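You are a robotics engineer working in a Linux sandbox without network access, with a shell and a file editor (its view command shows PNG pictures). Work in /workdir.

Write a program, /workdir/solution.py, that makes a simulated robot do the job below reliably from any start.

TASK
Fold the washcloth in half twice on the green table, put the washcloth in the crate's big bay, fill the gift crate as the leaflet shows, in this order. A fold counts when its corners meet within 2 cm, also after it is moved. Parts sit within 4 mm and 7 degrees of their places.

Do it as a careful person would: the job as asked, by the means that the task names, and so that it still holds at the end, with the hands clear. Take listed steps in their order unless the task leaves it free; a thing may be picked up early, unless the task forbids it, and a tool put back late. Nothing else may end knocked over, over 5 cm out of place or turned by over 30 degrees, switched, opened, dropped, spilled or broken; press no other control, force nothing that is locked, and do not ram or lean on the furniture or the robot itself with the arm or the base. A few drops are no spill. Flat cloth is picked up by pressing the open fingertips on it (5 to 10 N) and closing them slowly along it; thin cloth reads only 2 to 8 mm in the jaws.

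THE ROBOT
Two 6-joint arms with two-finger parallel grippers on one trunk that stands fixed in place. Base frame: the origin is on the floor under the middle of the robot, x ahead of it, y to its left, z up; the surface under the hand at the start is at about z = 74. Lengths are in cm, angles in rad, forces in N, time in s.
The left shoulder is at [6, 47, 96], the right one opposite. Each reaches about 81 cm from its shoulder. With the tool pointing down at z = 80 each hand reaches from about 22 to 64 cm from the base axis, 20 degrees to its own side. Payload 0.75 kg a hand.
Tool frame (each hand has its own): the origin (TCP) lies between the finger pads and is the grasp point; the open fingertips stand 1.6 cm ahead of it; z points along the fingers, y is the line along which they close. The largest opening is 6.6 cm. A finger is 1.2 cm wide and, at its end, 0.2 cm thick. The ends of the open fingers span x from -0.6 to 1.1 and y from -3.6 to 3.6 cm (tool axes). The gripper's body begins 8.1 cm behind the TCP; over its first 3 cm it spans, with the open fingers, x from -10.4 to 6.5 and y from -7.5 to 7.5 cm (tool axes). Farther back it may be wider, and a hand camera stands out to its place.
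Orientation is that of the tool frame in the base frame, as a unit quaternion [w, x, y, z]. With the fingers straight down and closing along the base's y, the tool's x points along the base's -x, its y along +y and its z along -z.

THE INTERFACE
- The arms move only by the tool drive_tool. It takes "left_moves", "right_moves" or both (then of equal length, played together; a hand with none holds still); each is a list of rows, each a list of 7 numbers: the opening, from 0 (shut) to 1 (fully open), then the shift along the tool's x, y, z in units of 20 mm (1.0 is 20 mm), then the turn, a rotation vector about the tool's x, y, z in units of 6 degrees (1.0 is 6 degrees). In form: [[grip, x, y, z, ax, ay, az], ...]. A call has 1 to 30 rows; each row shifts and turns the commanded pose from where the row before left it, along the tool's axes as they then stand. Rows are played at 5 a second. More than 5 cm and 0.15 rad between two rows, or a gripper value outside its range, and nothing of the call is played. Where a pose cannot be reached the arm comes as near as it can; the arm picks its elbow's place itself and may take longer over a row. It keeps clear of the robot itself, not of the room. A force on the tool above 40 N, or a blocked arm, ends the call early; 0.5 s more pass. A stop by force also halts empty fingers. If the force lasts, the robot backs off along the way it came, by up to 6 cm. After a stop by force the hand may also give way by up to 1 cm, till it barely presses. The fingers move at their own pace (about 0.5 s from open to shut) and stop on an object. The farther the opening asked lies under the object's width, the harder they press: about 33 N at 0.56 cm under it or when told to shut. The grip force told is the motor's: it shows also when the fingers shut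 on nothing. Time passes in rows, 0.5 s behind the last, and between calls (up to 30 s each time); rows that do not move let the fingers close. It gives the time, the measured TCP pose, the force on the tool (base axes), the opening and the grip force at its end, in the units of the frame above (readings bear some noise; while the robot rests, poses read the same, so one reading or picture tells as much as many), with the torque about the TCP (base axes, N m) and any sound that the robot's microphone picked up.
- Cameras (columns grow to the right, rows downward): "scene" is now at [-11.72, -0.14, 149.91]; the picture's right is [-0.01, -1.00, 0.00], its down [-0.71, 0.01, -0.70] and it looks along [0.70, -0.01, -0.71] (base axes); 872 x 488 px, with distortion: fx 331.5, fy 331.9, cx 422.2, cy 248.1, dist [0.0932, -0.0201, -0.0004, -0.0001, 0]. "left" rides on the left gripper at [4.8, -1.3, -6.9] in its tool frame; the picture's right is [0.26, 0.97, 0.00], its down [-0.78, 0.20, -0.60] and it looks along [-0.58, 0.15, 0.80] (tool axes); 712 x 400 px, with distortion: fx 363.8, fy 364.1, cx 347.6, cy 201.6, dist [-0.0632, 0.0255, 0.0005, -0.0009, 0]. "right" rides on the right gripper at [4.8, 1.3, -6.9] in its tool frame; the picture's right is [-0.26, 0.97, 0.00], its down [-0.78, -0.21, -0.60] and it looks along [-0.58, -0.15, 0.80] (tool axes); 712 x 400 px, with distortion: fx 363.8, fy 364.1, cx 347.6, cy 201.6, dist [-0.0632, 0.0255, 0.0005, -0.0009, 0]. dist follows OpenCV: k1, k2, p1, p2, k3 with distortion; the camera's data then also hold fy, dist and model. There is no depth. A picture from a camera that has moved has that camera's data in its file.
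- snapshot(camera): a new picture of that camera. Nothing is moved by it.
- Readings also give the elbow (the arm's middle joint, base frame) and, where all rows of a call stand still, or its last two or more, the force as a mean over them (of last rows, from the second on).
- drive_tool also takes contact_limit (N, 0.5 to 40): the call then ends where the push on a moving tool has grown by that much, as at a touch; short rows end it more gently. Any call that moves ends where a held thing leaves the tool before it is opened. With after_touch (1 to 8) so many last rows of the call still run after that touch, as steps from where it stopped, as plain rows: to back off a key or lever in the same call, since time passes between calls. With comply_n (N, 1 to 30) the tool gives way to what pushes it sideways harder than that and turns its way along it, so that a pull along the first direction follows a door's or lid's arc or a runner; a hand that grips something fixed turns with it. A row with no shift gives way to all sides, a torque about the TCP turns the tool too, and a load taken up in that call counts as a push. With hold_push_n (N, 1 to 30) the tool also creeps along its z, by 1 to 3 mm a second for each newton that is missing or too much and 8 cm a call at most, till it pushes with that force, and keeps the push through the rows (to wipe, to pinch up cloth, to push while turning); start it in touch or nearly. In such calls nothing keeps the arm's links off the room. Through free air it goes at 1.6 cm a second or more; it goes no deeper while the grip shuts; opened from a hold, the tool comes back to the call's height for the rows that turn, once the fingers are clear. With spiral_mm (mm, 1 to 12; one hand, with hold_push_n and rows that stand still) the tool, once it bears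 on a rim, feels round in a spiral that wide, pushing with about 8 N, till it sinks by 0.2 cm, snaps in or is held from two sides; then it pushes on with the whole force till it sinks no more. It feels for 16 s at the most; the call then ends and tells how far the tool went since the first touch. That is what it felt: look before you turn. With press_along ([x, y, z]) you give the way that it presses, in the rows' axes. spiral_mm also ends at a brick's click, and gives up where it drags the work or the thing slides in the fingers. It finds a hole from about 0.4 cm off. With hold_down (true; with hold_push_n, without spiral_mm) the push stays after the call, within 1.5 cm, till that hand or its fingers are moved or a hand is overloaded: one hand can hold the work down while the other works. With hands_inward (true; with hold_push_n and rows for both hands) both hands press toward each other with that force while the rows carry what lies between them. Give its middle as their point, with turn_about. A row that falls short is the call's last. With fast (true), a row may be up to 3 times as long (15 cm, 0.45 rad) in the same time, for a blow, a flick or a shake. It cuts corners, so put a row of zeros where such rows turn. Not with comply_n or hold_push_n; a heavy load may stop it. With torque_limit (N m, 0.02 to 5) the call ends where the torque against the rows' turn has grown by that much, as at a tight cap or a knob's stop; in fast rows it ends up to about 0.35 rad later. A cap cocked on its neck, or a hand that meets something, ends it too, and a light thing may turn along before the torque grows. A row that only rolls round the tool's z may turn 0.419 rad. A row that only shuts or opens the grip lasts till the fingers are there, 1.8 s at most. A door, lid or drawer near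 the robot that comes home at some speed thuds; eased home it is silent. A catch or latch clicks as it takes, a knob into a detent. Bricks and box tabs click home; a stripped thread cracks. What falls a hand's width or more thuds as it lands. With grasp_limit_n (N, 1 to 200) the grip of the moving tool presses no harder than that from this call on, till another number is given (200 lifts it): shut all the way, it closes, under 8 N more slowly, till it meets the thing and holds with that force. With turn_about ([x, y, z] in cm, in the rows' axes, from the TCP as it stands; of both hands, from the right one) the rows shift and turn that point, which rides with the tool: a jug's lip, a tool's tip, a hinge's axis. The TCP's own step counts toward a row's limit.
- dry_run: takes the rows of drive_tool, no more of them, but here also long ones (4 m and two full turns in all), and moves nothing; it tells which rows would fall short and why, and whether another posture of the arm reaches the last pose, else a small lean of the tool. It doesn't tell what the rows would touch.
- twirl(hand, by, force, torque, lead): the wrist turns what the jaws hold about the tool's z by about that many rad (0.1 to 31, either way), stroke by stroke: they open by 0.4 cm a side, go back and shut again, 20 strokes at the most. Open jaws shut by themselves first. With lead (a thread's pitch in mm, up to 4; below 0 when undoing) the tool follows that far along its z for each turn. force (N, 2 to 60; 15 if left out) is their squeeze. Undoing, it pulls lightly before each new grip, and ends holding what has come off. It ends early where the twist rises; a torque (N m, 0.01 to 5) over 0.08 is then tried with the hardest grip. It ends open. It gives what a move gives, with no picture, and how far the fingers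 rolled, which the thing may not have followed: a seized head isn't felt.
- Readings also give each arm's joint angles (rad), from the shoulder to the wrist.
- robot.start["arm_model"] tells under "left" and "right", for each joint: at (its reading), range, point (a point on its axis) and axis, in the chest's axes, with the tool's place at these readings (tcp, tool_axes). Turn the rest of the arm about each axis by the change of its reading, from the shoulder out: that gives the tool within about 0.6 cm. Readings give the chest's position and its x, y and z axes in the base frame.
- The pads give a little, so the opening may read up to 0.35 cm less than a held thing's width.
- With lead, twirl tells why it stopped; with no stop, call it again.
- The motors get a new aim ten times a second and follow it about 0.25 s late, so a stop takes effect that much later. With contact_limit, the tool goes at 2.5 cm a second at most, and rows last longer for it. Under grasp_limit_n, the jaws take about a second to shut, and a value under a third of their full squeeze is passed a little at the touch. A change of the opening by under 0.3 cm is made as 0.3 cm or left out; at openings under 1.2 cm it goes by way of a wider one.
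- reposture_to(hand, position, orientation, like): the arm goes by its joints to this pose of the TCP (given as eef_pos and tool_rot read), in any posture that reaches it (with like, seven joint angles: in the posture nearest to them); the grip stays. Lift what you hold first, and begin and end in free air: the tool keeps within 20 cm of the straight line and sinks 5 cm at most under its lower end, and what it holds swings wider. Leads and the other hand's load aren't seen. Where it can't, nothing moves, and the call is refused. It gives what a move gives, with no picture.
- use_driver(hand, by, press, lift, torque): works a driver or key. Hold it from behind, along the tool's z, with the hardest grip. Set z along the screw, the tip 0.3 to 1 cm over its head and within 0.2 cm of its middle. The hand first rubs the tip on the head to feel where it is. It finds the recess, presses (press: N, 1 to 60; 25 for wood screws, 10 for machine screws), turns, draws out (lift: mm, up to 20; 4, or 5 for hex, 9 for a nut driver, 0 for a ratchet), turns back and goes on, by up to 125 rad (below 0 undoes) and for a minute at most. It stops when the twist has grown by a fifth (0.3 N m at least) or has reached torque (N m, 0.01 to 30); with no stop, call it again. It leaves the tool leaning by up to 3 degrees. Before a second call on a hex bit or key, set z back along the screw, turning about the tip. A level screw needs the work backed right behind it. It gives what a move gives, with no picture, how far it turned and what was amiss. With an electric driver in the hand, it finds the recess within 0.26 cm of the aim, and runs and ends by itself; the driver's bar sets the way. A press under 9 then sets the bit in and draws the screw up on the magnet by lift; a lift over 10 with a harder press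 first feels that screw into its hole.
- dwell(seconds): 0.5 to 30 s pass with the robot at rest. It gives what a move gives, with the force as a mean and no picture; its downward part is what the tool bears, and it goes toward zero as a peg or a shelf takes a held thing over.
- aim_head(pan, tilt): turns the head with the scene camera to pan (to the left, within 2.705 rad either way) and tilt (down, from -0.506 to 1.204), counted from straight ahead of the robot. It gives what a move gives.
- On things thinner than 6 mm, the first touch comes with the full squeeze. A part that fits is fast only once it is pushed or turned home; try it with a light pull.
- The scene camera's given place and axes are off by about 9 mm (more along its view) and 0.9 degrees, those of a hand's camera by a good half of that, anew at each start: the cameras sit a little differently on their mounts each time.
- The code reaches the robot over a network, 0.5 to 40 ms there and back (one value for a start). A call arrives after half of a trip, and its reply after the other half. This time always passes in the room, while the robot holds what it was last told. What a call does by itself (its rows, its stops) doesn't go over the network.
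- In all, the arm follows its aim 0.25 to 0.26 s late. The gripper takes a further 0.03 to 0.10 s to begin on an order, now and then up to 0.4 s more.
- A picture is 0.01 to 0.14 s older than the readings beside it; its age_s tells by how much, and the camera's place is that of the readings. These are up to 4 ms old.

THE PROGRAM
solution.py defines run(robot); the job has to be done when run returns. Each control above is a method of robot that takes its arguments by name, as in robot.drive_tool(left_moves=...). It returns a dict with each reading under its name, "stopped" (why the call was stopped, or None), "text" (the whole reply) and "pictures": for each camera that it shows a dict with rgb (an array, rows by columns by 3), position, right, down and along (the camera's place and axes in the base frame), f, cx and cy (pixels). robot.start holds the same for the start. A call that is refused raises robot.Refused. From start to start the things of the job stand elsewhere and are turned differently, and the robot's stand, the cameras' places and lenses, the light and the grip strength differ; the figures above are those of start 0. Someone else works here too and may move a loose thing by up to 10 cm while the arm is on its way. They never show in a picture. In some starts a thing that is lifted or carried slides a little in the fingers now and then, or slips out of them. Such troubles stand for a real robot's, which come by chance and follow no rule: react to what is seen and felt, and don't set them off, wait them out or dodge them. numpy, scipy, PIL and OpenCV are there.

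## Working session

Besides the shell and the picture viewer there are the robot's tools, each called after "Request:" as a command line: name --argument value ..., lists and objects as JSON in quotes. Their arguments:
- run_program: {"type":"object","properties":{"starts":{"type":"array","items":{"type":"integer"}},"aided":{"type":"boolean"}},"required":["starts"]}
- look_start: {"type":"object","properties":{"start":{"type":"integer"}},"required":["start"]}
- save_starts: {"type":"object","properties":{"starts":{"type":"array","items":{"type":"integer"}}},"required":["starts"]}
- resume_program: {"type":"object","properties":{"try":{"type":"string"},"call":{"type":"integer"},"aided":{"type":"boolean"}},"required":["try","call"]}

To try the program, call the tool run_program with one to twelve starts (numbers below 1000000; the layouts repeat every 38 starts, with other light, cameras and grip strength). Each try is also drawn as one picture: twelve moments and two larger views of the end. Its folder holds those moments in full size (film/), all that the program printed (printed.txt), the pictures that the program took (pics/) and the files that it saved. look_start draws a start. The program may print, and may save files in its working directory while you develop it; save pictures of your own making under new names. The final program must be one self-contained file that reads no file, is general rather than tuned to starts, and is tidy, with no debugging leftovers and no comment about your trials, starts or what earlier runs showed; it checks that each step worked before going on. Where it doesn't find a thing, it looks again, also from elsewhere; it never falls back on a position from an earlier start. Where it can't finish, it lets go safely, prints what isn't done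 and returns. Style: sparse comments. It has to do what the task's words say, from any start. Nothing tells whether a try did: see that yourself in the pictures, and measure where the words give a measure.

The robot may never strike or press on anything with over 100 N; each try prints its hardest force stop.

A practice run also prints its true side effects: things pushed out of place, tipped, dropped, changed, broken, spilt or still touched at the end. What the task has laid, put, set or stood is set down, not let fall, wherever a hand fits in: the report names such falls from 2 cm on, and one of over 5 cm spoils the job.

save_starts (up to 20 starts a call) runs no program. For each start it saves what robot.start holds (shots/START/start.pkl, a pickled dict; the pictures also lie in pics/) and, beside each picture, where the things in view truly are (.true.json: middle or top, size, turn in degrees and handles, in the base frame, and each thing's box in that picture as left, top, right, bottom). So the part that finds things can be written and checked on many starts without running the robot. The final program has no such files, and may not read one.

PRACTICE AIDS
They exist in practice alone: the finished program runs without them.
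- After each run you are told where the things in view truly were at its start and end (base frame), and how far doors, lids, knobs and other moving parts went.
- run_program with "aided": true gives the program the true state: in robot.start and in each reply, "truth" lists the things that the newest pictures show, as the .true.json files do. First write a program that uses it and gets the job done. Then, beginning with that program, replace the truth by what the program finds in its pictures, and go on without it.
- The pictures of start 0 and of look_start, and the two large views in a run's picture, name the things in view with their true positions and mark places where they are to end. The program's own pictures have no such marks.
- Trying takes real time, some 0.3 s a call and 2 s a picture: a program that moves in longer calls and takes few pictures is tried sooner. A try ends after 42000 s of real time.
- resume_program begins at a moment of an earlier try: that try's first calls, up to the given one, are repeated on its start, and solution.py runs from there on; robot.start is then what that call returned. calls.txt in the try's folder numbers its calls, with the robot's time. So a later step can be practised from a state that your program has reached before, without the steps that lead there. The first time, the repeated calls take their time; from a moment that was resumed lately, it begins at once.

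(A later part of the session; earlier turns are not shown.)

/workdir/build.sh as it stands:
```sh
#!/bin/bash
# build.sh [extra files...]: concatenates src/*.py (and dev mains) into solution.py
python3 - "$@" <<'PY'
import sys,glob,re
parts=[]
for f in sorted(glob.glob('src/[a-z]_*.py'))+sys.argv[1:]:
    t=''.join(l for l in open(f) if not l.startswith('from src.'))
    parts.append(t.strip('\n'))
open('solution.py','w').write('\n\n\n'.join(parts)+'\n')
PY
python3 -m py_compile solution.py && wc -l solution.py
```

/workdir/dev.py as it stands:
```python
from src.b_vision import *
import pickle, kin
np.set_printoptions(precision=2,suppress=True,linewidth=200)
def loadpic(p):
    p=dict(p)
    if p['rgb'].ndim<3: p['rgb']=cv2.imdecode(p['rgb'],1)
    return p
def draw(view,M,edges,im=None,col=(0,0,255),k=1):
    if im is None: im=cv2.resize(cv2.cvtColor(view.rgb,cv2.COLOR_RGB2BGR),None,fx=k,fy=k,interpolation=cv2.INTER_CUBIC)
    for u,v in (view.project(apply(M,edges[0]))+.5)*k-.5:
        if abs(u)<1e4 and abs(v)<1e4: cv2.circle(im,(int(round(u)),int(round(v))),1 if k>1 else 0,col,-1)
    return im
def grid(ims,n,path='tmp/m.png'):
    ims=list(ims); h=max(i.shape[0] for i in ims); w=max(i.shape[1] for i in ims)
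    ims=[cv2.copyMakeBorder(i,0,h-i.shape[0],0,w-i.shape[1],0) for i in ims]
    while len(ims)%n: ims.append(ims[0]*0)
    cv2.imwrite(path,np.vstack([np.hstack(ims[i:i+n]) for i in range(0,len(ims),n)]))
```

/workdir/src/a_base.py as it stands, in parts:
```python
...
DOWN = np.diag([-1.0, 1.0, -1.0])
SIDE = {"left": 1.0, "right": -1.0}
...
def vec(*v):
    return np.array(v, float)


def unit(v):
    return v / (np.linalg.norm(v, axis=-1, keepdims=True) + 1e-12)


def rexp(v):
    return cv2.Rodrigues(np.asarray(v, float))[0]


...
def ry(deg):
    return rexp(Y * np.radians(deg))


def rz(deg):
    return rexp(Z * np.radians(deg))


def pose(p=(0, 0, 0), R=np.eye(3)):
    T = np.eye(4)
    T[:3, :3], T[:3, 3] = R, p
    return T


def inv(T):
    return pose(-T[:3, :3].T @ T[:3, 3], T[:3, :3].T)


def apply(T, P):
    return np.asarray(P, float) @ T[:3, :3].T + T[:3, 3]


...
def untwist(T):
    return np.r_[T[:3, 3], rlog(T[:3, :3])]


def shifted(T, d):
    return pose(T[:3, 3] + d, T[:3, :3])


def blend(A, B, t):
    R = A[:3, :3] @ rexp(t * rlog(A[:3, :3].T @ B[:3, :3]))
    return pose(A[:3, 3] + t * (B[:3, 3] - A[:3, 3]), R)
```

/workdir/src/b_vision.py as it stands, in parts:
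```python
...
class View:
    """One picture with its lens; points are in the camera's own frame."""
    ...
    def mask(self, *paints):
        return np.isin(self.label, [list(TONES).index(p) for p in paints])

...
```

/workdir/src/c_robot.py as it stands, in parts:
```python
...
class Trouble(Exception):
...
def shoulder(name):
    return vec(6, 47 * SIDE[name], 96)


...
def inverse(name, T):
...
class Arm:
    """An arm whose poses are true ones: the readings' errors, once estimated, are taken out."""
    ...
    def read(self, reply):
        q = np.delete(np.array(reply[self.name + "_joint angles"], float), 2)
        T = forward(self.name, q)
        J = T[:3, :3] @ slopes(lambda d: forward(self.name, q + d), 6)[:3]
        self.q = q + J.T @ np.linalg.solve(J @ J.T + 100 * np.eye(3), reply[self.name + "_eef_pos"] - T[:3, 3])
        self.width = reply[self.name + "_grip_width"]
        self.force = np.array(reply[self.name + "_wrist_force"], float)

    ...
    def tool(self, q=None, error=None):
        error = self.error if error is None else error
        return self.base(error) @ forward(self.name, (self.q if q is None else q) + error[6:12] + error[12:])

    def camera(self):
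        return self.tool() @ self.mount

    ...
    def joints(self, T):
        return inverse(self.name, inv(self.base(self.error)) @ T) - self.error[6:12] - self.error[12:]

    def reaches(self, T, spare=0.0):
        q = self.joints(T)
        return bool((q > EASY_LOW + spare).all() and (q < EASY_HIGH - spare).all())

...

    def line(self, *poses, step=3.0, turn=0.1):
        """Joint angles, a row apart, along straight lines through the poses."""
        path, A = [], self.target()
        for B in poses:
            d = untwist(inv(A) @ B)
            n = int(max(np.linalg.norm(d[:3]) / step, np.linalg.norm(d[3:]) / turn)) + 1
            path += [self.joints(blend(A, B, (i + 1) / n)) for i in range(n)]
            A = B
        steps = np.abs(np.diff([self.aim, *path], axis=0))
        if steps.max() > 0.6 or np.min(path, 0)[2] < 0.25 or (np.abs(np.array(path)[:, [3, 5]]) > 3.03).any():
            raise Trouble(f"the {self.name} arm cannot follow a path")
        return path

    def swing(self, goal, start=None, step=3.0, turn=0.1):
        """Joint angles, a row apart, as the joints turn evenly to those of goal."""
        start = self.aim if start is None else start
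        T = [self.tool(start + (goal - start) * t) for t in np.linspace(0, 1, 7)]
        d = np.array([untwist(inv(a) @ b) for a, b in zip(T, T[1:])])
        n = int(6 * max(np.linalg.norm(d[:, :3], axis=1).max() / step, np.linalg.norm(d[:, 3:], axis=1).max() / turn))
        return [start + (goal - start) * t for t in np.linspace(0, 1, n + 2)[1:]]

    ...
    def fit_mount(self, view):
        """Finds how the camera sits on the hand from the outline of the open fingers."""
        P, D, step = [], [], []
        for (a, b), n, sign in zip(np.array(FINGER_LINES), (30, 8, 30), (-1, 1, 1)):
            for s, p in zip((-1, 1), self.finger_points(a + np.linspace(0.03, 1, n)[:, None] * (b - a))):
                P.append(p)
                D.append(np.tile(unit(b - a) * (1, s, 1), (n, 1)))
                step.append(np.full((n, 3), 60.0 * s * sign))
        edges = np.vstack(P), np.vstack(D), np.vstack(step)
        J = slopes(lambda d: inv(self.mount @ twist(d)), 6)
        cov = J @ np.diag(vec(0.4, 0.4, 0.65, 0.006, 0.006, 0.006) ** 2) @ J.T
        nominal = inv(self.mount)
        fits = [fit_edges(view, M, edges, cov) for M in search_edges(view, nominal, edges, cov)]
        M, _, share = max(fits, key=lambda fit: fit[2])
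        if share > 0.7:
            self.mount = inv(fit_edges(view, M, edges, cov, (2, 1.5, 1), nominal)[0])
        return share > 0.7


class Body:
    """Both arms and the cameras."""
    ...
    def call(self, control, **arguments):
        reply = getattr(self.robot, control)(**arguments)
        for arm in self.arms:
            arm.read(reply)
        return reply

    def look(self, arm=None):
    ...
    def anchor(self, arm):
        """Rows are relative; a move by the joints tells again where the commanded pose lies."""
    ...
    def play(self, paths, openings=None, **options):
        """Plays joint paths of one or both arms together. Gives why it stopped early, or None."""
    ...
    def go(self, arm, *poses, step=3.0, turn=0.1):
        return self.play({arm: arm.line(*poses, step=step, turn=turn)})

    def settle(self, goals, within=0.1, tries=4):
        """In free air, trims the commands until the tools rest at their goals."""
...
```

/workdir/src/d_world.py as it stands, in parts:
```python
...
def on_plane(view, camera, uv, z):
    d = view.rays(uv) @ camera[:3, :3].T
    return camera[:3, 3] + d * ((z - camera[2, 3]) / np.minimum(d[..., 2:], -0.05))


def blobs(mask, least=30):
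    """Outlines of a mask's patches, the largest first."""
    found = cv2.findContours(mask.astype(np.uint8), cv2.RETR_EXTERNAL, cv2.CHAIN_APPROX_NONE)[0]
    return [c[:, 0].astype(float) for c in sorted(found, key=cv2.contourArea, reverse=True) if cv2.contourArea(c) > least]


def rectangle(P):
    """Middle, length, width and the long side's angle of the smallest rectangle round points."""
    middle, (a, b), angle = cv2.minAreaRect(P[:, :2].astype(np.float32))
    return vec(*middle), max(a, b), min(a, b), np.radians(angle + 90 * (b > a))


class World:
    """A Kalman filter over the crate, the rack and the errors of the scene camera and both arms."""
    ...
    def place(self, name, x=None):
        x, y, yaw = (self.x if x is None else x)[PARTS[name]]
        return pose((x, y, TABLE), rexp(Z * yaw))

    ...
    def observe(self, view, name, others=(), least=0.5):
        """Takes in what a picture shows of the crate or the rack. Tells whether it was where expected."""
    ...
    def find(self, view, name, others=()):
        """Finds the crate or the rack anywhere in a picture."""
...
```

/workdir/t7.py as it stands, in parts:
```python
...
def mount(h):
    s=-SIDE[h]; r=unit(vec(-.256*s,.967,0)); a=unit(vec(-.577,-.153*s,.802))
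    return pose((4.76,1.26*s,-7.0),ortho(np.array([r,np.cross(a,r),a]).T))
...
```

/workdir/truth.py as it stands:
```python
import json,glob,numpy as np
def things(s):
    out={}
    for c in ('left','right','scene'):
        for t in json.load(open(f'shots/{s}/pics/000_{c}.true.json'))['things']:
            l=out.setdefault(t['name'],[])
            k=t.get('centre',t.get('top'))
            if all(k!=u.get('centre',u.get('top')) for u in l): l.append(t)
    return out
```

```bash
cd /workdir && cat > src/e_setup.py <<'EOF'
from src.d_world import *


# Getting ready

def facing(yaw, lean=0.0):
    """Fingers down, camera looking toward yaw; a lean swings the fingertips that way."""
    return rz(yaw) @ ry(-lean) @ DOWN


def bearing(arm, p):
    d = vec(*p[:2]) - shoulder(arm.name)[:2]
    return np.degrees(np.arctan2(d[1], d[0]))


def vantage(arm, target, R, distance, spot=(0, -0.3)):
    """The tool's pose from which the hand's camera shows a target at a spot of its picture."""
    return pose(target - distance * R @ arm.mount[:3, :3] @ unit(vec(*spot, 1)) - R @ arm.mount[:3, 3], R)


class Setup:
    def __init__(self, robot):
        self.body = Body(robot)
        self.world = World(self.body)
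        self.left, self.right = self.arms = self.body.arms

    def travel(self, goals, height=94.0):
        """Moves one or both arms to their goals over everything that stands on the table."""
        paths = {}
        for arm, goal in goals.items():
            if arm.lost:
                self.body.anchor(arm)
            here = arm.target()
            up, over = (self.raised(arm, T, height) for T in (here, goal))
            path = arm.line(up) if up is not here else [arm.aim]
            path += arm.swing(arm.joints(over), path[-1])
            paths[arm] = path + (arm.line(goal, start=path[-1]) if over is not goal else [])
        stopped = self.body.play(paths)
        if stopped:
            raise Trouble(f"an arm was stopped on its way ({stopped})")

    def raised(self, arm, T, height):
        if T[2, 3] > height - 0.5:
            return T
        back = unit((shoulder(arm.name) - T[:3, 3]) * (1, 1, 0))
        up = shifted(T, Z * (height - T[2, 3]))
        return next((U for U in (shifted(up, back * d) for d in range(20)) if arm.reaches(U)), up)

    def park(self, *arms):
        self.travel({arm: pose((36, 45 * arm.side, 101), DOWN) for arm in arms or self.arms})

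    def inspect(self, name, views):
        """Lets hands look at the crate or the rack: views gives each a target and a heading."""
        goals = {}
        for arm, (target, yaw) in views.items():
            poses = (vantage(arm, target, facing(yaw, lean), 30) for lean in range(0, 40, 5))
            goals[arm] = next((T for T in poses if arm.reaches(T)), None)
        goals = {arm: T for arm, T in goals.items() if T is not None}
        if goals:
            self.travel(goals)
        return [self.world.observe(self.body.look(arm), name[arm]) for arm in goals]

    def prepare(self):
        body, world = self.body, self.world
        self.park()
        body.call("aim_head", pan=-0.1, tilt=0.85)
        for arm in self.arms:
            for yaw in (25, -25, None):
                if arm.fit_mount(body.look(arm)):
                    break
                if yaw is None:
                    raise Trouble(f"the {arm.name} camera does not show the fingers")
                self.travel({arm: pose((40, 35 * arm.side, 96), facing(yaw, -15))})
        view = body.look()
        for name in ("crate", "rack"):
            if not world.find(view, name):
                raise Trouble(f"the {name} was not found")
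        crate, rack = (apply(world.place(name), 3 * Z) for name in ("crate", "rack"))
        for yaw in (0, 80, -80):
            self.inspect({self.left: "rack", self.right: "crate"}, {self.left: (rack, -yaw), self.right: (crate, yaw)})
        self.park(self.right)
        self.inspect({self.left: "crate"}, {self.left: (crate + 10 * Y, -70)})
        self.park(self.left)
EOF
python3 - <<'EOF'
p='/workdir/src/c_robot.py'; t=open(p).read()
t=t.replace('''    def line(self, *poses, step=3.0, turn=0.1):
        """Joint angles, a row apart, along straight lines through the poses."""
        path, A = [], self.target()''','''    def line(self, *poses, start=None, step=3.0, turn=0.1):
        """Joint angles, a row apart, along straight lines through the poses."""
        start = self.aim if start is None else start
        path, A = [], self.tool(start)''')
t=t.replace("np.diff([self.aim, *path], axis=0)","np.diff([start, *path], axis=0)")
open(p,'w').write(t)
EOF
cat > spy.py <<'EOF'
import pickle, time, traceback, os
np.set_printoptions(precision=2, suppress=True, linewidth=220)
LOG = open('log.txt', 'w')
def fmt(w):
    if isinstance(w, (float, np.floating)): return f'{w:.2f}'
    if isinstance(w, np.ndarray): return np.array2string(w, precision=2).replace('\n', '')
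    if isinstance(w, (list, tuple)): return '(' + ' '.join(map(fmt, w)) + ')'
    return str(w)
class Spy:
    def __init__(s, robot): s.r, s.start, s.Refused, s.n, s.last, s.truth = robot, robot.start, robot.Refused, 0, robot.start, {}; s.keep(robot.start)
    def keep(s, r):
        t = r.get('truth')
        if t:
            new = {}
            for x in (t['things'] if isinstance(t, dict) else t): new.setdefault(x['name'], []).append(x)
            s.truth.update(new)
    def __getattr__(s, name):
        def f(**k):
            s.n += 1
            try: r = getattr(s.r, name)(**k)
            except s.Refused as e:
                note('REFUSED', name, e); raise
            s.keep(r)
            if 'time' in r: s.last = r
            if r.get('stopped'): note('STOPPED', name, r['stopped'])
            return r
        return f
SPY = [None]
def note(*w):
    LOG.write(f'{SPY[0].n:03d} ' + ' '.join(map(fmt, w)) + '\n'); LOG.flush()
Body.note = lambda self, *w: note(*w)
def checkpoint(job, tag):
    r = job.body.robot; job.body.robot = None
    pickle.dump(job.__dict__, open(f'cp_{tag}.pkl', 'wb')) if False else pickle.dump(dump(job), open(f'cp_{tag}.pkl', 'wb'))
    job.body.robot = r; note('CHECKPOINT', tag, 'call', r.n)
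def dump(job):
    import copy
    plain = lambda o: {k: v for k, v in o.__dict__.items() if is_plain(v)}
    return dict(job=plain(job), world=plain(job.world), body=plain(job.body), arms=[plain(a) for a in job.arms])
def is_plain(v):
    if isinstance(v, dict): return all(is_plain(k) and is_plain(x) for k, x in v.items())
    if isinstance(v, (list, tuple, set)): return all(map(is_plain, v))
    return v is None or isinstance(v, (np.ndarray, np.generic, str, int, float, bool))
def restore(job, path, call):
    d = pickle.load(open(path, 'rb'))
    job.__dict__.update(d['job']); job.world.__dict__.update(d['world']); job.body.__dict__.update(d['body'])
    for a, x in zip(job.arms, d['arms']):
        a.__dict__.update(x); a.error = job.world.x[PARTS[a.name]]
    job.body.robot.n = call
def guarded(f):
    def run(robot):
        SPY[0] = Spy(robot)
        try: f(SPY[0])
        except Exception:
            LOG.write(traceback.format_exc()); LOG.flush(); print(traceback.format_exc()[-300:])
    return run
EOF
cat > m1.py <<'EOF'
@guarded
def run(robot):
    job=Setup(robot); job.prepare(); b=job.body; w=job.world
    note('x',w.x[:12]); 
    for a in job.arms: note(a.name,a.error[:3],np.degrees(a.error[3:]))
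    checkpoint(job,'ready')
    D=[]
    for a,p in ((job.left,(56,46)),(job.right,(27,-56))):
        job.travel({a:pose((*p,79),facing(0))})
        b.settle({a:pose((*p,79),facing(0))},0.05); note('settled',a.tool()[:3,3],a.trim*1000)
        for z in (77,76.5,76,75.7,75.4,75.1,74.8,74.5,74.0,73.5,74.5,75.5,76.5):
            b.go(a,pose((*p,z),facing(0))); r=b.call('dwell',seconds=0.5)
            note(a.name,z,a.tool()[:3,3],a.force,(inverse(a.name,a.command)-a.q)*1000)
            D.append((a.name,a.q,inverse(a.name,a.command),a.force,r[a.name+'_torque']))
        job.park(a)
    pickle.dump(D,open('press.pkl','wb'))
EOF
./build.sh spy.py m1.py
```

```text
896 solution.py
```

Request:
run_program --starts '[35]' --aided true

```text
start 35: the program ran to its end; ended at 11 s after 9 calls; force stops 0; side effects: none; picture: runs/009_start35/film.png
truly, at the start (base frame, cm): washcloth middle [39.1, -0.1, 74.4], its own corners [[24.8, 15.2, 74.3], [23.7, -14.2, 74.3], [52.9, -15.1, 74.4], [54.6, 13.8, 74.3]], 99% lying open; green table top [65.5, -8.0, 74.0], turned -90.0 degrees; crate's big bay top [38.3, -28.3, 74.6], turned -90.0 degrees; long divider middle [44.1, 36.7, 76.5], turned -89.0 degrees; short divider middle [39.5, 39.8, 76.5], turned -89.0 degrees; short divider middle [35.0, 39.8, 76.5], turned -89.0 degrees; gift card middle [37.5, 29.4, 77.2], turned -89.0 degrees; bath oil bottle middle [66.5, -39.5, 78.9], turned 171.0 degrees; bath foam bottle middle [57.2, -18.6, 78.9], turned -148.0 degrees; bath salt jar middle [54.0, -51.8, 77.7], turned -37.0 degrees; body scrub jar middle [58.2, -41.3, 77.7], turned -171.0 degrees; body butter jar middle [57.2, -31.4, 77.2], turned 154.0 degrees; clay mask jar middle [66.5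, -27.9, 77.2], turned -107.0 degrees; gift crate middle [38.0, -35.0, 76.6], turned -90.0 degrees; divider rack middle [39.6, 36.6, 74.7], turned -89.0 degrees
truly, at the end (base frame, cm): washcloth middle [39.1, -0.1, 74.4], its own corners [[24.8, 15.2, 74.3], [23.7, -14.2, 74.3], [52.9, -15.1, 74.4], [54.6, 13.8, 74.3]], 99% lying open; green table top [65.5, -8.0, 74.0], turned -90.0 degrees; crate's big bay top [38.3, -28.3, 74.6], turned -90.0 degrees; long divider middle [44.1, 36.7, 76.5], turned -89.0 degrees; short divider middle [39.5, 39.8, 76.5], turned -89.0 degrees; short divider middle [35.0, 39.8, 76.5], turned -89.0 degrees; gift card middle [37.5, 29.4, 77.2], turned -89.0 degrees; bath oil bottle middle [66.5, -39.5, 78.9], turned 171.0 degrees; bath foam bottle middle [57.2, -18.6, 78.9], turned -148.0 degrees; bath salt jar middle [54.0, -51.8, 77.7], turned -37.0 degrees; body scrub jar middle [58.2, -41.3, 77.7], turned -171.0 degrees; body butter jar middle [57.2, -31.4, 77.2], turned 154.0 degrees; clay mask jar middle [66.5, -27.9, 77.2], turned -107.0 degrees; divider rack middle [39.6, 36.6, 74.7], turned -89.0 degrees; gift crate middle [38.0, -35.0, 76.6], turned -90.0 degrees
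ution.py", line 883, in run
    job=Setup(robot); job.prepare(); b=job.body; w=job.world
                      ~~~~~~~~~~~^^
  File "solution.py", line 809, in prepare
    raise Trouble(f"the {arm.name} camera does not show the fingers")
<run_path>.Trouble: the left camera does not show the fingers
```

```bash
cd /workdir && cat runs/009_start35/calls.txt; cat > pics.py <<'EOF'
import sys,glob,cv2
from dev import grid
# pics.py run cols scale names...
run=sorted(glob.glob('runs/'+sys.argv[1]+'*'))[0]; n=int(sys.argv[2]); k=float(sys.argv[3])
fs=[]
for a in sys.argv[4:] or ['']:
    crop=None
    if ':' in a: a,c=a.split(':'); crop=list(map(int,c.split(',')))
    for f in sorted(glob.glob(f'{run}/{a}.png' if '/' in a else f'{run}/pics/*{a}*.png')): fs.append((f,crop))
ims=[]
for f,c in fs:
    im=cv2.imread(f)
    if c: im=im[c[1]:c[3],c[0]:c[2]]
    im=cv2.resize(im,None,fx=k,fy=k,interpolation=cv2.INTER_AREA if k<1 else cv2.INTER_CUBIC)
    cv2.putText(im,f.split('/')[-1][:-4],(3,14),0,.45,(0,0,255),1); ims.append(im)
grid(ims,n); print(len(ims))
EOF
python3 pics.py 009 3 .6
```

```text
1 0.8 s reposture_to
2 1.5 s reposture_to
3 5.4 s drive_tool
4 6.5 s aim_head
5 6.5 s snapshot
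6 8.7 s drive_tool
7 8.7 s snapshot
8 11.4 s drive_tool
9 11.4 s snapshot
6
```

View /workdir/tmp/m.png

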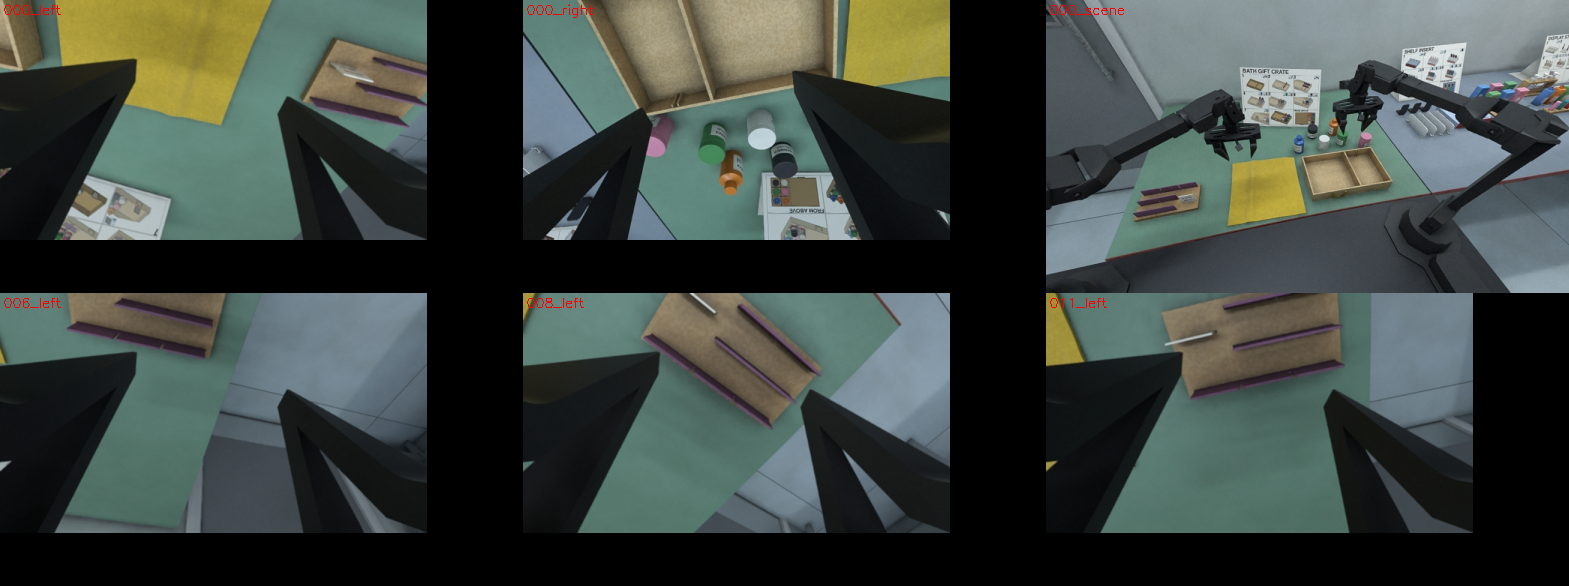

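```bash
cd /workdir && python3 - <<'EOF'
p='/workdir/src/c_robot.py'; t=open(p).read()
t=t.replace('''        P, D, step = [], [], []
        for (a, b), n, sign''','''        view.free[:] = True
        P, D, step = [], [], []
        for (a, b), n, sign''')
t=t.replace("        return share > 0.7","        self.share = share\n        return share > 0.7")
open(p,'w').write(t)
EOF
python3 - <<'EOF'
from dev import *
from src.c_robot import *
L=[];D=[]
for s in range(40):
    st=pickle.load(open(f'shots/{s}/start.pkl','rb'))
    for h in SIDE:
        a=Arm(h); a.read(st); m=a.mount; a.fit_mount(View(st['pictures'][h])); L.append(a.share); D.append(untwist(inv(m)@a.mount))
print(np.array(L)); D=np.array(D); D[:,3:]*=57.3; print(D.mean(0),D.std(0),np.abs(D).max(0))
EOF
sed -i '/self.share = share/d' src/c_robot.py; ./build.sh spy.py m1.py
```

```text
[0.95 0.97 0.93 0.9  0.92 0.95 0.98 0.96 0.97 0.96 0.96 0.93 0.93 0.98 0.92 0.96 0.96 0.97 0.92 0.97 0.97 0.97 0.94 0.96 0.94 0.97 0.94 0.96 0.93 0.96 0.95 0.94 0.96 0.9  0.95 0.97 0.96 0.93 0.93
 0.96 0.92 0.9  0.92 0.92 0.96 0.97 0.93 0.96 0.96 0.97 0.97 0.96 0.97 0.98 0.93 0.96 0.94 0.95 0.97 0.9  0.95 0.97 0.93 0.96 0.94 0.97 0.97 0.97 0.9  0.97 0.96 0.93 0.85 0.98 0.97 0.96 0.97 0.97
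 0.93 0.96]
[ 0.01  0.   -0.    0.02  0.03  0.  ] [0.36 0.31 0.61 0.32 0.31 0.33] [0.89 0.8  1.33 1.1  0.87 0.97]
897 solution.py
```

Request:
run_program --starts '[35]' --aided true

```text
start 35: the program ran to its end; ended at 102 s after 85 calls; force stops 7, the hardest at 54 N; side effects: none; picture: runs/010_start35/film.png
truly, at the start (base frame, cm): washcloth middle [39.1, -0.1, 74.4], its own corners [[24.8, 15.2, 74.3], [23.7, -14.2, 74.3], [52.9, -15.1, 74.4], [54.6, 13.8, 74.3]], 99% lying open; green table top [65.5, -8.0, 74.0], turned -90.0 degrees; crate's big bay top [38.3, -28.3, 74.6], turned -90.0 degrees; long divider middle [44.1, 36.7, 76.5], turned -89.0 degrees; short divider middle [39.5, 39.8, 76.5], turned -89.0 degrees; short divider middle [35.0, 39.8, 76.5], turned -89.0 degrees; gift card middle [37.5, 29.4, 77.2], turned -89.0 degrees; bath oil bottle middle [66.5, -39.5, 78.9], turned 171.0 degrees; bath foam bottle middle [57.2, -18.6, 78.9], turned -148.0 degrees; bath salt jar middle [54.0, -51.8, 77.7], turned -37.0 degrees; body scrub jar middle [58.2, -41.3, 77.7], turned -171.0 degrees; body butter jar middle [57.2, -31.4, 77.2], turned 154.0 degrees; clay mask jar middle [66.5, -27.9, 77.2], turned -107.0 degrees; gift crate middle [38.0, -35.0, 76.6], turned -90.0 degrees; divider rack middle [39.6, 36.6, 74.7], turned -89.0 degrees
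truly, at the end (base frame, cm): washcloth middle [39.1, -0.1, 74.4], its own corners [[24.8, 15.2, 74.3], [23.7, -14.2, 74.3], [52.9, -15.1, 74.4], [54.6, 13.8, 74.3]], 99% lying open; green table top [65.5, -8.0, 74.0], turned -90.0 degrees; crate's big bay top [39.2, -28.1, 74.6], turned -87.0 degrees; long divider middle [44.1, 36.7, 76.5], turned -89.0 degrees; short divider middle [39.5, 39.8, 76.5], turned -89.0 degrees; short divider middle [35.0, 39.8, 76.5], turned -89.0 degrees; gift card middle [37.5, 29.4, 77.2], turned -89.0 degrees; bath oil bottle middle [66.5, -39.5, 78.9], turned 171.0 degrees; bath foam bottle middle [57.2, -18.6, 78.9], turned -148.0 degrees; bath salt jar middle [54.0, -51.8, 77.7], turned -37.0 degrees; body scrub jar middle [58.2, -41.3, 77.7], turned -171.0 degrees; body butter jar middle [57.2, -31.4, 77.2], turned 154.0 degrees; clay mask jar middle [66.5, -27.9, 77.2], turned -107.0 degrees; gift crate middle [39.2, -34.8, 76.6], turned -87.0 degrees; divider rack middle [39.6, 36.6, 74.7], turned -89.0 degrees
```

```bash
cd /workdir && cat runs/010*/log.txt
```

```text
007 observe crate None 1.00 [ 1.18 -0.45 -1.81  0.02 -0.    0.  ]
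007 observe rack None 0.94 [-0.1  -0.25  0.01  0.    0.   -0.01]
009 observe rack left 0.77 [ 0.01 -1.03 -0.13 -0.02  0.    0.01]
010 observe crate right 1.00 [ 0.29  0.38  0.12  0.02 -0.02 -0.02]
012 observe rack left 0.65 [-0.29  0.03  0.02  0.    0.01  0.  ]
013 observe crate right 0.85 [ 0.12 -0.02 -0.07 -0.   -0.   -0.  ]
015 observe rack left 0.73 [ 0.04 -0.02  0.02 -0.   -0.    0.  ]
016 observe crate right 1.00 [ 0.04  0.18 -0.09  0.   -0.   -0.  ]
019 observe crate left 1.00 [ 0.15 -0.07  0.46 -0.   -0.   -0.  ]
020 x [ -0.15  -0.23  -1.55  -0.     0.02  -0.01  38.17 -35.15  -0.01  39.9   36.54  -1.56]
020 left [-0.07  0.03 -0.06] [ 0.15 -0.18 -0.04  0.13  0.08 -0.06 -0.04 -1.1  -0.78  0.    0.03  0.01  0.07  0.04  0.06]
020 right [0.17 0.05 0.17] [ 0.04 -0.08 -0.08 -0.24  0.58 -0.25 -0.21  1.42 -1.43  0.   -0.   -0.   -0.02  0.01 -0.  ]
020 CHECKPOINT ready call 20
025 settled [56.01 45.91 79.09] [ 0.41 -3.75  2.02  4.98  2.25  0.96]
027 left 77 [55.95 45.9  77.2 ] [ 0.3 -0.9  1.4] [-1.05 -8.11 -1.9   1.14 -5.46 -0.85]
029 left 76.50 [55.94 45.9  76.67] [-0.1  0.3  1. ] [-1.04 -8.85 -1.51  1.16 -6.15 -0.86]
031 left 76 [55.85 45.91 76.18] [-1.4 -0.6  1.4] [-0.88 -8.48 -2.05  1.23 -9.92 -0.87]
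033 left 75.70 [55.93 45.91 75.9 ] [-0.6  1.2  2.2] [-0.85 -8.37 -1.39  1.25 -7.4  -0.88]
035 left 75.40 [55.87 45.91 75.65] [-3.9  0.5  5.4] [-0.86 -6.99 -2.29  1.25 -9.99 -0.89]
037 left 75.10 [55.91 45.91 75.63] [-4.2  0.5 10.3] [ -0.84  -1.26  -2.32   1.27 -14.28  -7.9 ]
039 left 74.80 [55.95 45.93 75.62] [-8.5  0.  14.4] [ -0.46   4.25  -2.02   1.4  -18.35 -12.91]
041 left 74.50 [55.99 45.94 75.61] [-11.2  -0.8  19.8] [ -0.83   9.74  -1.28   3.29 -23.69 -17.91]
043 left 74.00 [56.05 45.96 75.57] [-16.5  -0.3  26.1] [ -0.45  19.93 -13.92   3.43 -27.8  -40.93]
045 STOPPED dwell stopped (left hand): the force on the tool passed its limit at 40 N (the readings are from after the stop); the commanded pose is now the measured one
045 left 73.50 [56.09 45.97 75.61] [ 0.4 -1.3  5.5] [ -0.23  31.03 -14.61   3.52 -36.83 -63.94]
047 left 74.50 [55.91 45.98 76.65] [ 3.   0.9 -2.5] [ -0.13   6.03  -1.62   3.53 -40.9  -51.91]
049 left 75.50 [55.89 45.95 77.65] [ 4.5 -0.6 -2.5] [ -0.68   5.85  -1.19   3.31 -40.44 -51.89]
051 left 76.50 [55.76 45.98 78.56] [ 2.5 -0.2 -2.8] [ -0.08   4.06  -1.13   3.14 -43.06 -51.86]
057 settled [ 26.86 -56.    78.97] [  7.07   2.56  -1.31   8.42 -19.74  35.59]
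058 STOPPED drive_tool stopped in row 1 (right hand): the force on the tool passed its limit at 50 N (the readings are from after the stop); the commanded pose is now the measured one
059 right 77 [ 26.92 -56.02  78.64] [-0.4 -1.4 -1.2] [ 0.33  4.34 -0.31  4.12  0.51 -7.  ]
061 right 76.50 [ 27.4  -56.16  76.94] [-6.9 -0.4 10. ] [  5.32  19.2   -5.15  15.76 -16.39  16.35]
063 right 76 [ 27.4  -56.13  76.43] [-7.5 -0.6  9.6] [  4.16  18.96  -5.56  15.54 -15.82  15.52]
065 right 75.70 [ 27.38 -56.14  76.1 ] [-8.1 -1.2 11.3] [  4.61  17.77  -5.91  16.54 -14.93  22.63]
067 right 75.40 [ 27.38 -56.13  75.85] [-8.9 -0.2 10.9] [  4.34  19.7   -5.59  16.35 -18.38  18.75]
069 right 75.10 [ 27.42 -56.17  75.75] [-12.3   0.5  29.3] [  5.29  28.56  -5.84  16.2  -24.51  22.88]
070 STOPPED drive_tool stopped in row 1 (right hand): the force on the tool passed its limit at 46 N (the readings are from after the stop); the commanded pose is now the measured one
071 right 74.80 [ 27.41 -56.16  75.78] [-2.2  0.7  7.4] [ 0.  0.  0. -0. -0.  0.]
072 STOPPED drive_tool stopped in row 1 (right hand): the force on the tool passed its limit at 49 N (the readings are from after the stop); the commanded pose is now the measured one
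073 right 74.50 [ 27.43 -56.16  75.78] [-0.8  0.4  1.6] [-0.17  0.76 -0.08 -0.04 -1.18  0.  ]
074 STOPPED drive_tool stopped in row 1 (right hand): the force on the tool passed its limit at 54 N (the readings are from after the stop); the commanded pose is now the measured one
075 right 74.00 [ 27.33 -56.11  75.8 ] [ 0.3  0.  -3.7] [ 0.35  1.46 -0.35  0.08 -8.07 -5.  ]
076 STOPPED drive_tool stopped in row 1 (right hand): the force on the tool passed its limit at 50 N (the readings are from after the stop); the commanded pose is now the measured one
077 right 73.50 [ 27.4  -56.22  75.84] [ 2.8 -0.4 -2.4] [ -0.12   4.44  -1.65   9.97  -3.1  -23.  ]
078 STOPPED drive_tool stopped in row 1 (right hand): the force on the tool passed its limit at 50 N (the readings are from after the stop); the commanded pose is now the measured one
079 right 74.50 [ 27.35 -56.18  75.79] [ 0.8  0.1 -3.9] [ 0.21  1.32  0.25 -1.94 -8.74 -3.  ]
081 right 75.50 [ 27.43 -56.15  75.82] [-3.7  0.3  0.6] [  5.09  12.78 -13.58  13.33  -7.7    6.71]
083 right 76.50 [ 27.84 -56.14  76.89] [-0.3 -0.5 -3.3] [ -2.37   1.26  -8.68  13.58  -0.36 -19.65]
```

```bash
cd /workdir
cat > m2.py <<'EOF'
def cloth_outline(job):
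    v=job.body.look(); m=cv2.morphologyEx(v.mask('cloth').astype(np.uint8),cv2.MORPH_CLOSE,np.ones((7,7)))
    P=on_plane(v,job.world.camera(v),blobs(m)[0],74.3)[:,:2]
    mid,a,b,yaw=rectangle(P); yaw=(yaw+np.pi/4)%(np.pi/2)-np.pi/4
    R=rexp(Z*yaw)[:2,:2]; Q=(P-mid)@R
    C=np.array([P[np.argmax(Q@d)] for d in ((-1,1),(-1,-1),(1,-1),(1,1))])
    t=job.body.robot.truth.get('washcloth',[{}])[0]
    note('outline',C,'true',np.array(t.get('own_corners',0)),t.get('top_z'),t.get('lies_open'))
    return C
def pinch(job,spots,opening=3.0,push=7):
    b=job.body; goals={}
    for a,(p,yaw) in spots.items():
        for lean in range(0,40,3):
            R=facing(yaw,lean); T=pose(vec(*p,74.3)-1.6*R[:,2],R)
            if a.reaches(T) and a.reaches(shifted(T,3*Z)): break
        goals[a]=T; a.opening=opening; note('pinch',a.name,p,lean)
    up={a:T@pose(-0.8*Z) for a,T in goals.items()}
    job.travel(up); b.settle(up,0.15)
    b.play({a:[a.aim]*8 for a in goals},hold_push_n=push); note([(a.tool()[:3,3],a.force) for a in goals])
    b.play({a:[a.aim]*12 for a in goals},{a:np.linspace(opening,0,10) for a in goals},hold_push_n=push); note([(a.tool()[:3,3],a.force,a.width) for a in goals])
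    b.play({a:a.line(shifted(goals[a],2.5*Z),step=1) for a in goals}); note([(a.tool()[:3,3],a.force,a.width) for a in goals])
    for a in goals: b.anchor(a)
    return goals
@guarded
def run(robot):
    job=Setup(robot); job.prepare(); b=job.body; w=job.world; L,R=job.arms
    checkpoint(job,'ready')
    C=cloth_outline(job)
    o=3.0
    G=pinch(job,{L:(C[3]+(-0.9,-o/2-.5),0),R:(C[2]+(-0.9,o/2+.5),0)},o)
    b.look(); b.look(L)
    E={L:C[0]+(0.9,-o/2-.5),R:C[1]+(0.9,o/2+.5)}
    def at(a,t,h):
        p=G[a][:3,3]; q=vec(*E[a],75.9); return pose(p+(q-p)*t+h*Z,blend(G[a],pose(q,DOWN),t)[:3,:3])
    b.play({a:a.line(at(a,.25,7),at(a,.5,10),step=1.5) for a in G}); b.look(); b.look(L)
    b.play({a:a.line(at(a,.75,7),at(a,1,2.0),step=1.5) for a in G}); b.look(); b.look(L)
    b.play({a:a.line(at(a,1,0.6),step=1) for a in G})
    b.play({a:[a.aim]*6 for a in G},{a:np.linspace(0,o,6) for a in G}); b.look(L)
    b.play({a:a.line(at(a,1,6),step=1.5) for a in G}); b.look(L); b.look(R)
    job.park(); cloth_outline(job)
    checkpoint(job,'fold1')
EOF
./build.sh spy.py m2.py
```

```text
922 solution.py
```

Request:
run_program --starts '[35]' --aided true

```text
start 35: the program ran to its end; ended at 71 s after 46 calls; force stops 0; side effects: none; picture: runs/011_start35/film.png
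truly, at the start (base frame, cm): washcloth middle [39.1, -0.1, 74.4], its own corners [[24.8, 15.2, 74.3], [23.7, -14.2, 74.3], [52.9, -15.1, 74.4], [54.6, 13.8, 74.3]], 99% lying open; green table top [65.5, -8.0, 74.0], turned -90.0 degrees; crate's big bay top [38.3, -28.3, 74.6], turned -90.0 degrees; long divider middle [44.1, 36.7, 76.5], turned -89.0 degrees; short divider middle [39.5, 39.8, 76.5], turned -89.0 degrees; short divider middle [35.0, 39.8, 76.5], turned -89.0 degrees; gift card middle [37.5, 29.4, 77.2], turned -89.0 degrees; bath oil bottle middle [66.5, -39.5, 78.9], turned 171.0 degrees; bath foam bottle middle [57.2, -18.6, 78.9], turned -148.0 degrees; bath salt jar middle [54.0, -51.8, 77.7], turned -37.0 degrees; body scrub jar middle [58.2, -41.3, 77.7], turned -171.0 degrees; body butter jar middle [57.2, -31.4, 77.2], turned 154.0 degrees; clay mask jar middle [66.5, -27.9, 77.2], turned -107.0 degrees; gift crate middle [38.0, -35.0, 76.6], turned -90.0 degrees; divider rack middle [39.6, 36.6, 74.7], turned -89.0 degrees
truly, at the end (base frame, cm): washcloth middle [29.1, 2.2, 74.5], its own corners [[23.1, 16.8, 74.3], [24.9, -12.7, 74.3], [23.3, -12.8, 75.5], [20.5, 15.2, 70.6]], 53% lying open; green table top [65.5, -8.0, 74.0], turned -90.0 degrees; crate's big bay top [38.3, -28.3, 74.6], turned -90.0 degrees; long divider middle [44.1, 36.7, 76.5], turned -89.0 degrees; short divider middle [39.5, 39.8, 76.5], turned -89.0 degrees; short divider middle [35.0, 39.8, 76.5], turned -89.0 degrees; gift card middle [37.5, 29.4, 77.2], turned -89.0 degrees; bath oil bottle middle [66.5, -39.5, 78.9], turned 171.0 degrees; bath foam bottle middle [57.2, -18.6, 78.9], turned -148.0 degrees; bath salt jar middle [54.0, -51.8,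 77.7], turned -37.0 degrees; body scrub jar middle [58.2, -41.3, 77.7], turned -171.0 degrees; body butter jar middle [57.2, -31.4, 77.2], turned 154.0 degrees; clay mask jar middle [66.5, -27.9, 77.2], turned -107.0 degrees; gift crate middle [38.0, -35.0, 76.6], turned -90.0 degrees; divider rack middle [39.6, 36.6, 74.7], turned -89.0 degrees
```

```bash
cd /workdir && tail -n +13 runs/011*/log.txt; ls runs/011*/pics | grep png | tr '\n' ' '
```

```text
021 pinch right [ 51.51 -12.51] 0
026 (([53.54 10.54 76.33] [-4.7  4.   1.5]) ([ 51.99 -12.13  76.13] [-4.4 -4.5  1.4]))
027 (([54.05 10.1  75.98] [ 2.7 -1.5  9.1] 0.40) ([ 52.49 -11.61  75.75] [0.9 0.9 8.6] 0.43))
028 (([53.58 10.1  76.02] [ 5.5 -6.7  1.1] 0.40) ([ 51.74 -11.64  75.85] [3.6 6.1 1.1] 0.40))
046 outline [[ 22.69  15.67] [ 24.47 -12.35] [ 37.9  -11.72] [ 34.98  16.74]] true [[ 23.1  16.8  74.3] [ 24.9 -12.7  74.3] [ 23.3 -12.8  75.5] [ 20.5  15.2  70.6]] 75.80 0.53
046 CHECKPOINT fold1 call 46
000_left.png 000_right.png 000_scene.png 006_left.png 007_right.png 008_scene.png 010_left.png 011_right.png 014_left.png 015_right.png 018_left.png 019_right.png 023_left.png 026_scene.png 038_scene.png 039_left.png 041_scene.png 042_left.png 044_scene.png 045_left.png 048_left.png 050_left.png 051_right.png 054_scene.png 
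```

```bash
cd /workdir && python3 pics.py 011 4 1.5 03?_scene:230,110,530,340 04?_scene:230,110,530,340 054_scene:230,110,530,340 && cp tmp/m.png tmp/a.png;  python3 pics.py 011 3 .8 039_left 04?_left 05?_left 051_right; grep -n 'outline\|pinch' runs/011*/log.txt | head -3
```

```text
4
6
11:021 outline [[ 25.73  14.81] [ 24.1  -13.74] [ 52.41 -14.51] [ 54.22  12.97]] true [[ 24.8  15.2  74.3] [ 23.7 -14.2  74.3] [ 52.9 -15.1  74.4] [ 54.6  13.8  74.3]] 75.60 0.99
12:021 pinch left [53.32 10.97] 3
13:021 pinch right [ 51.51 -12.51] 0
```

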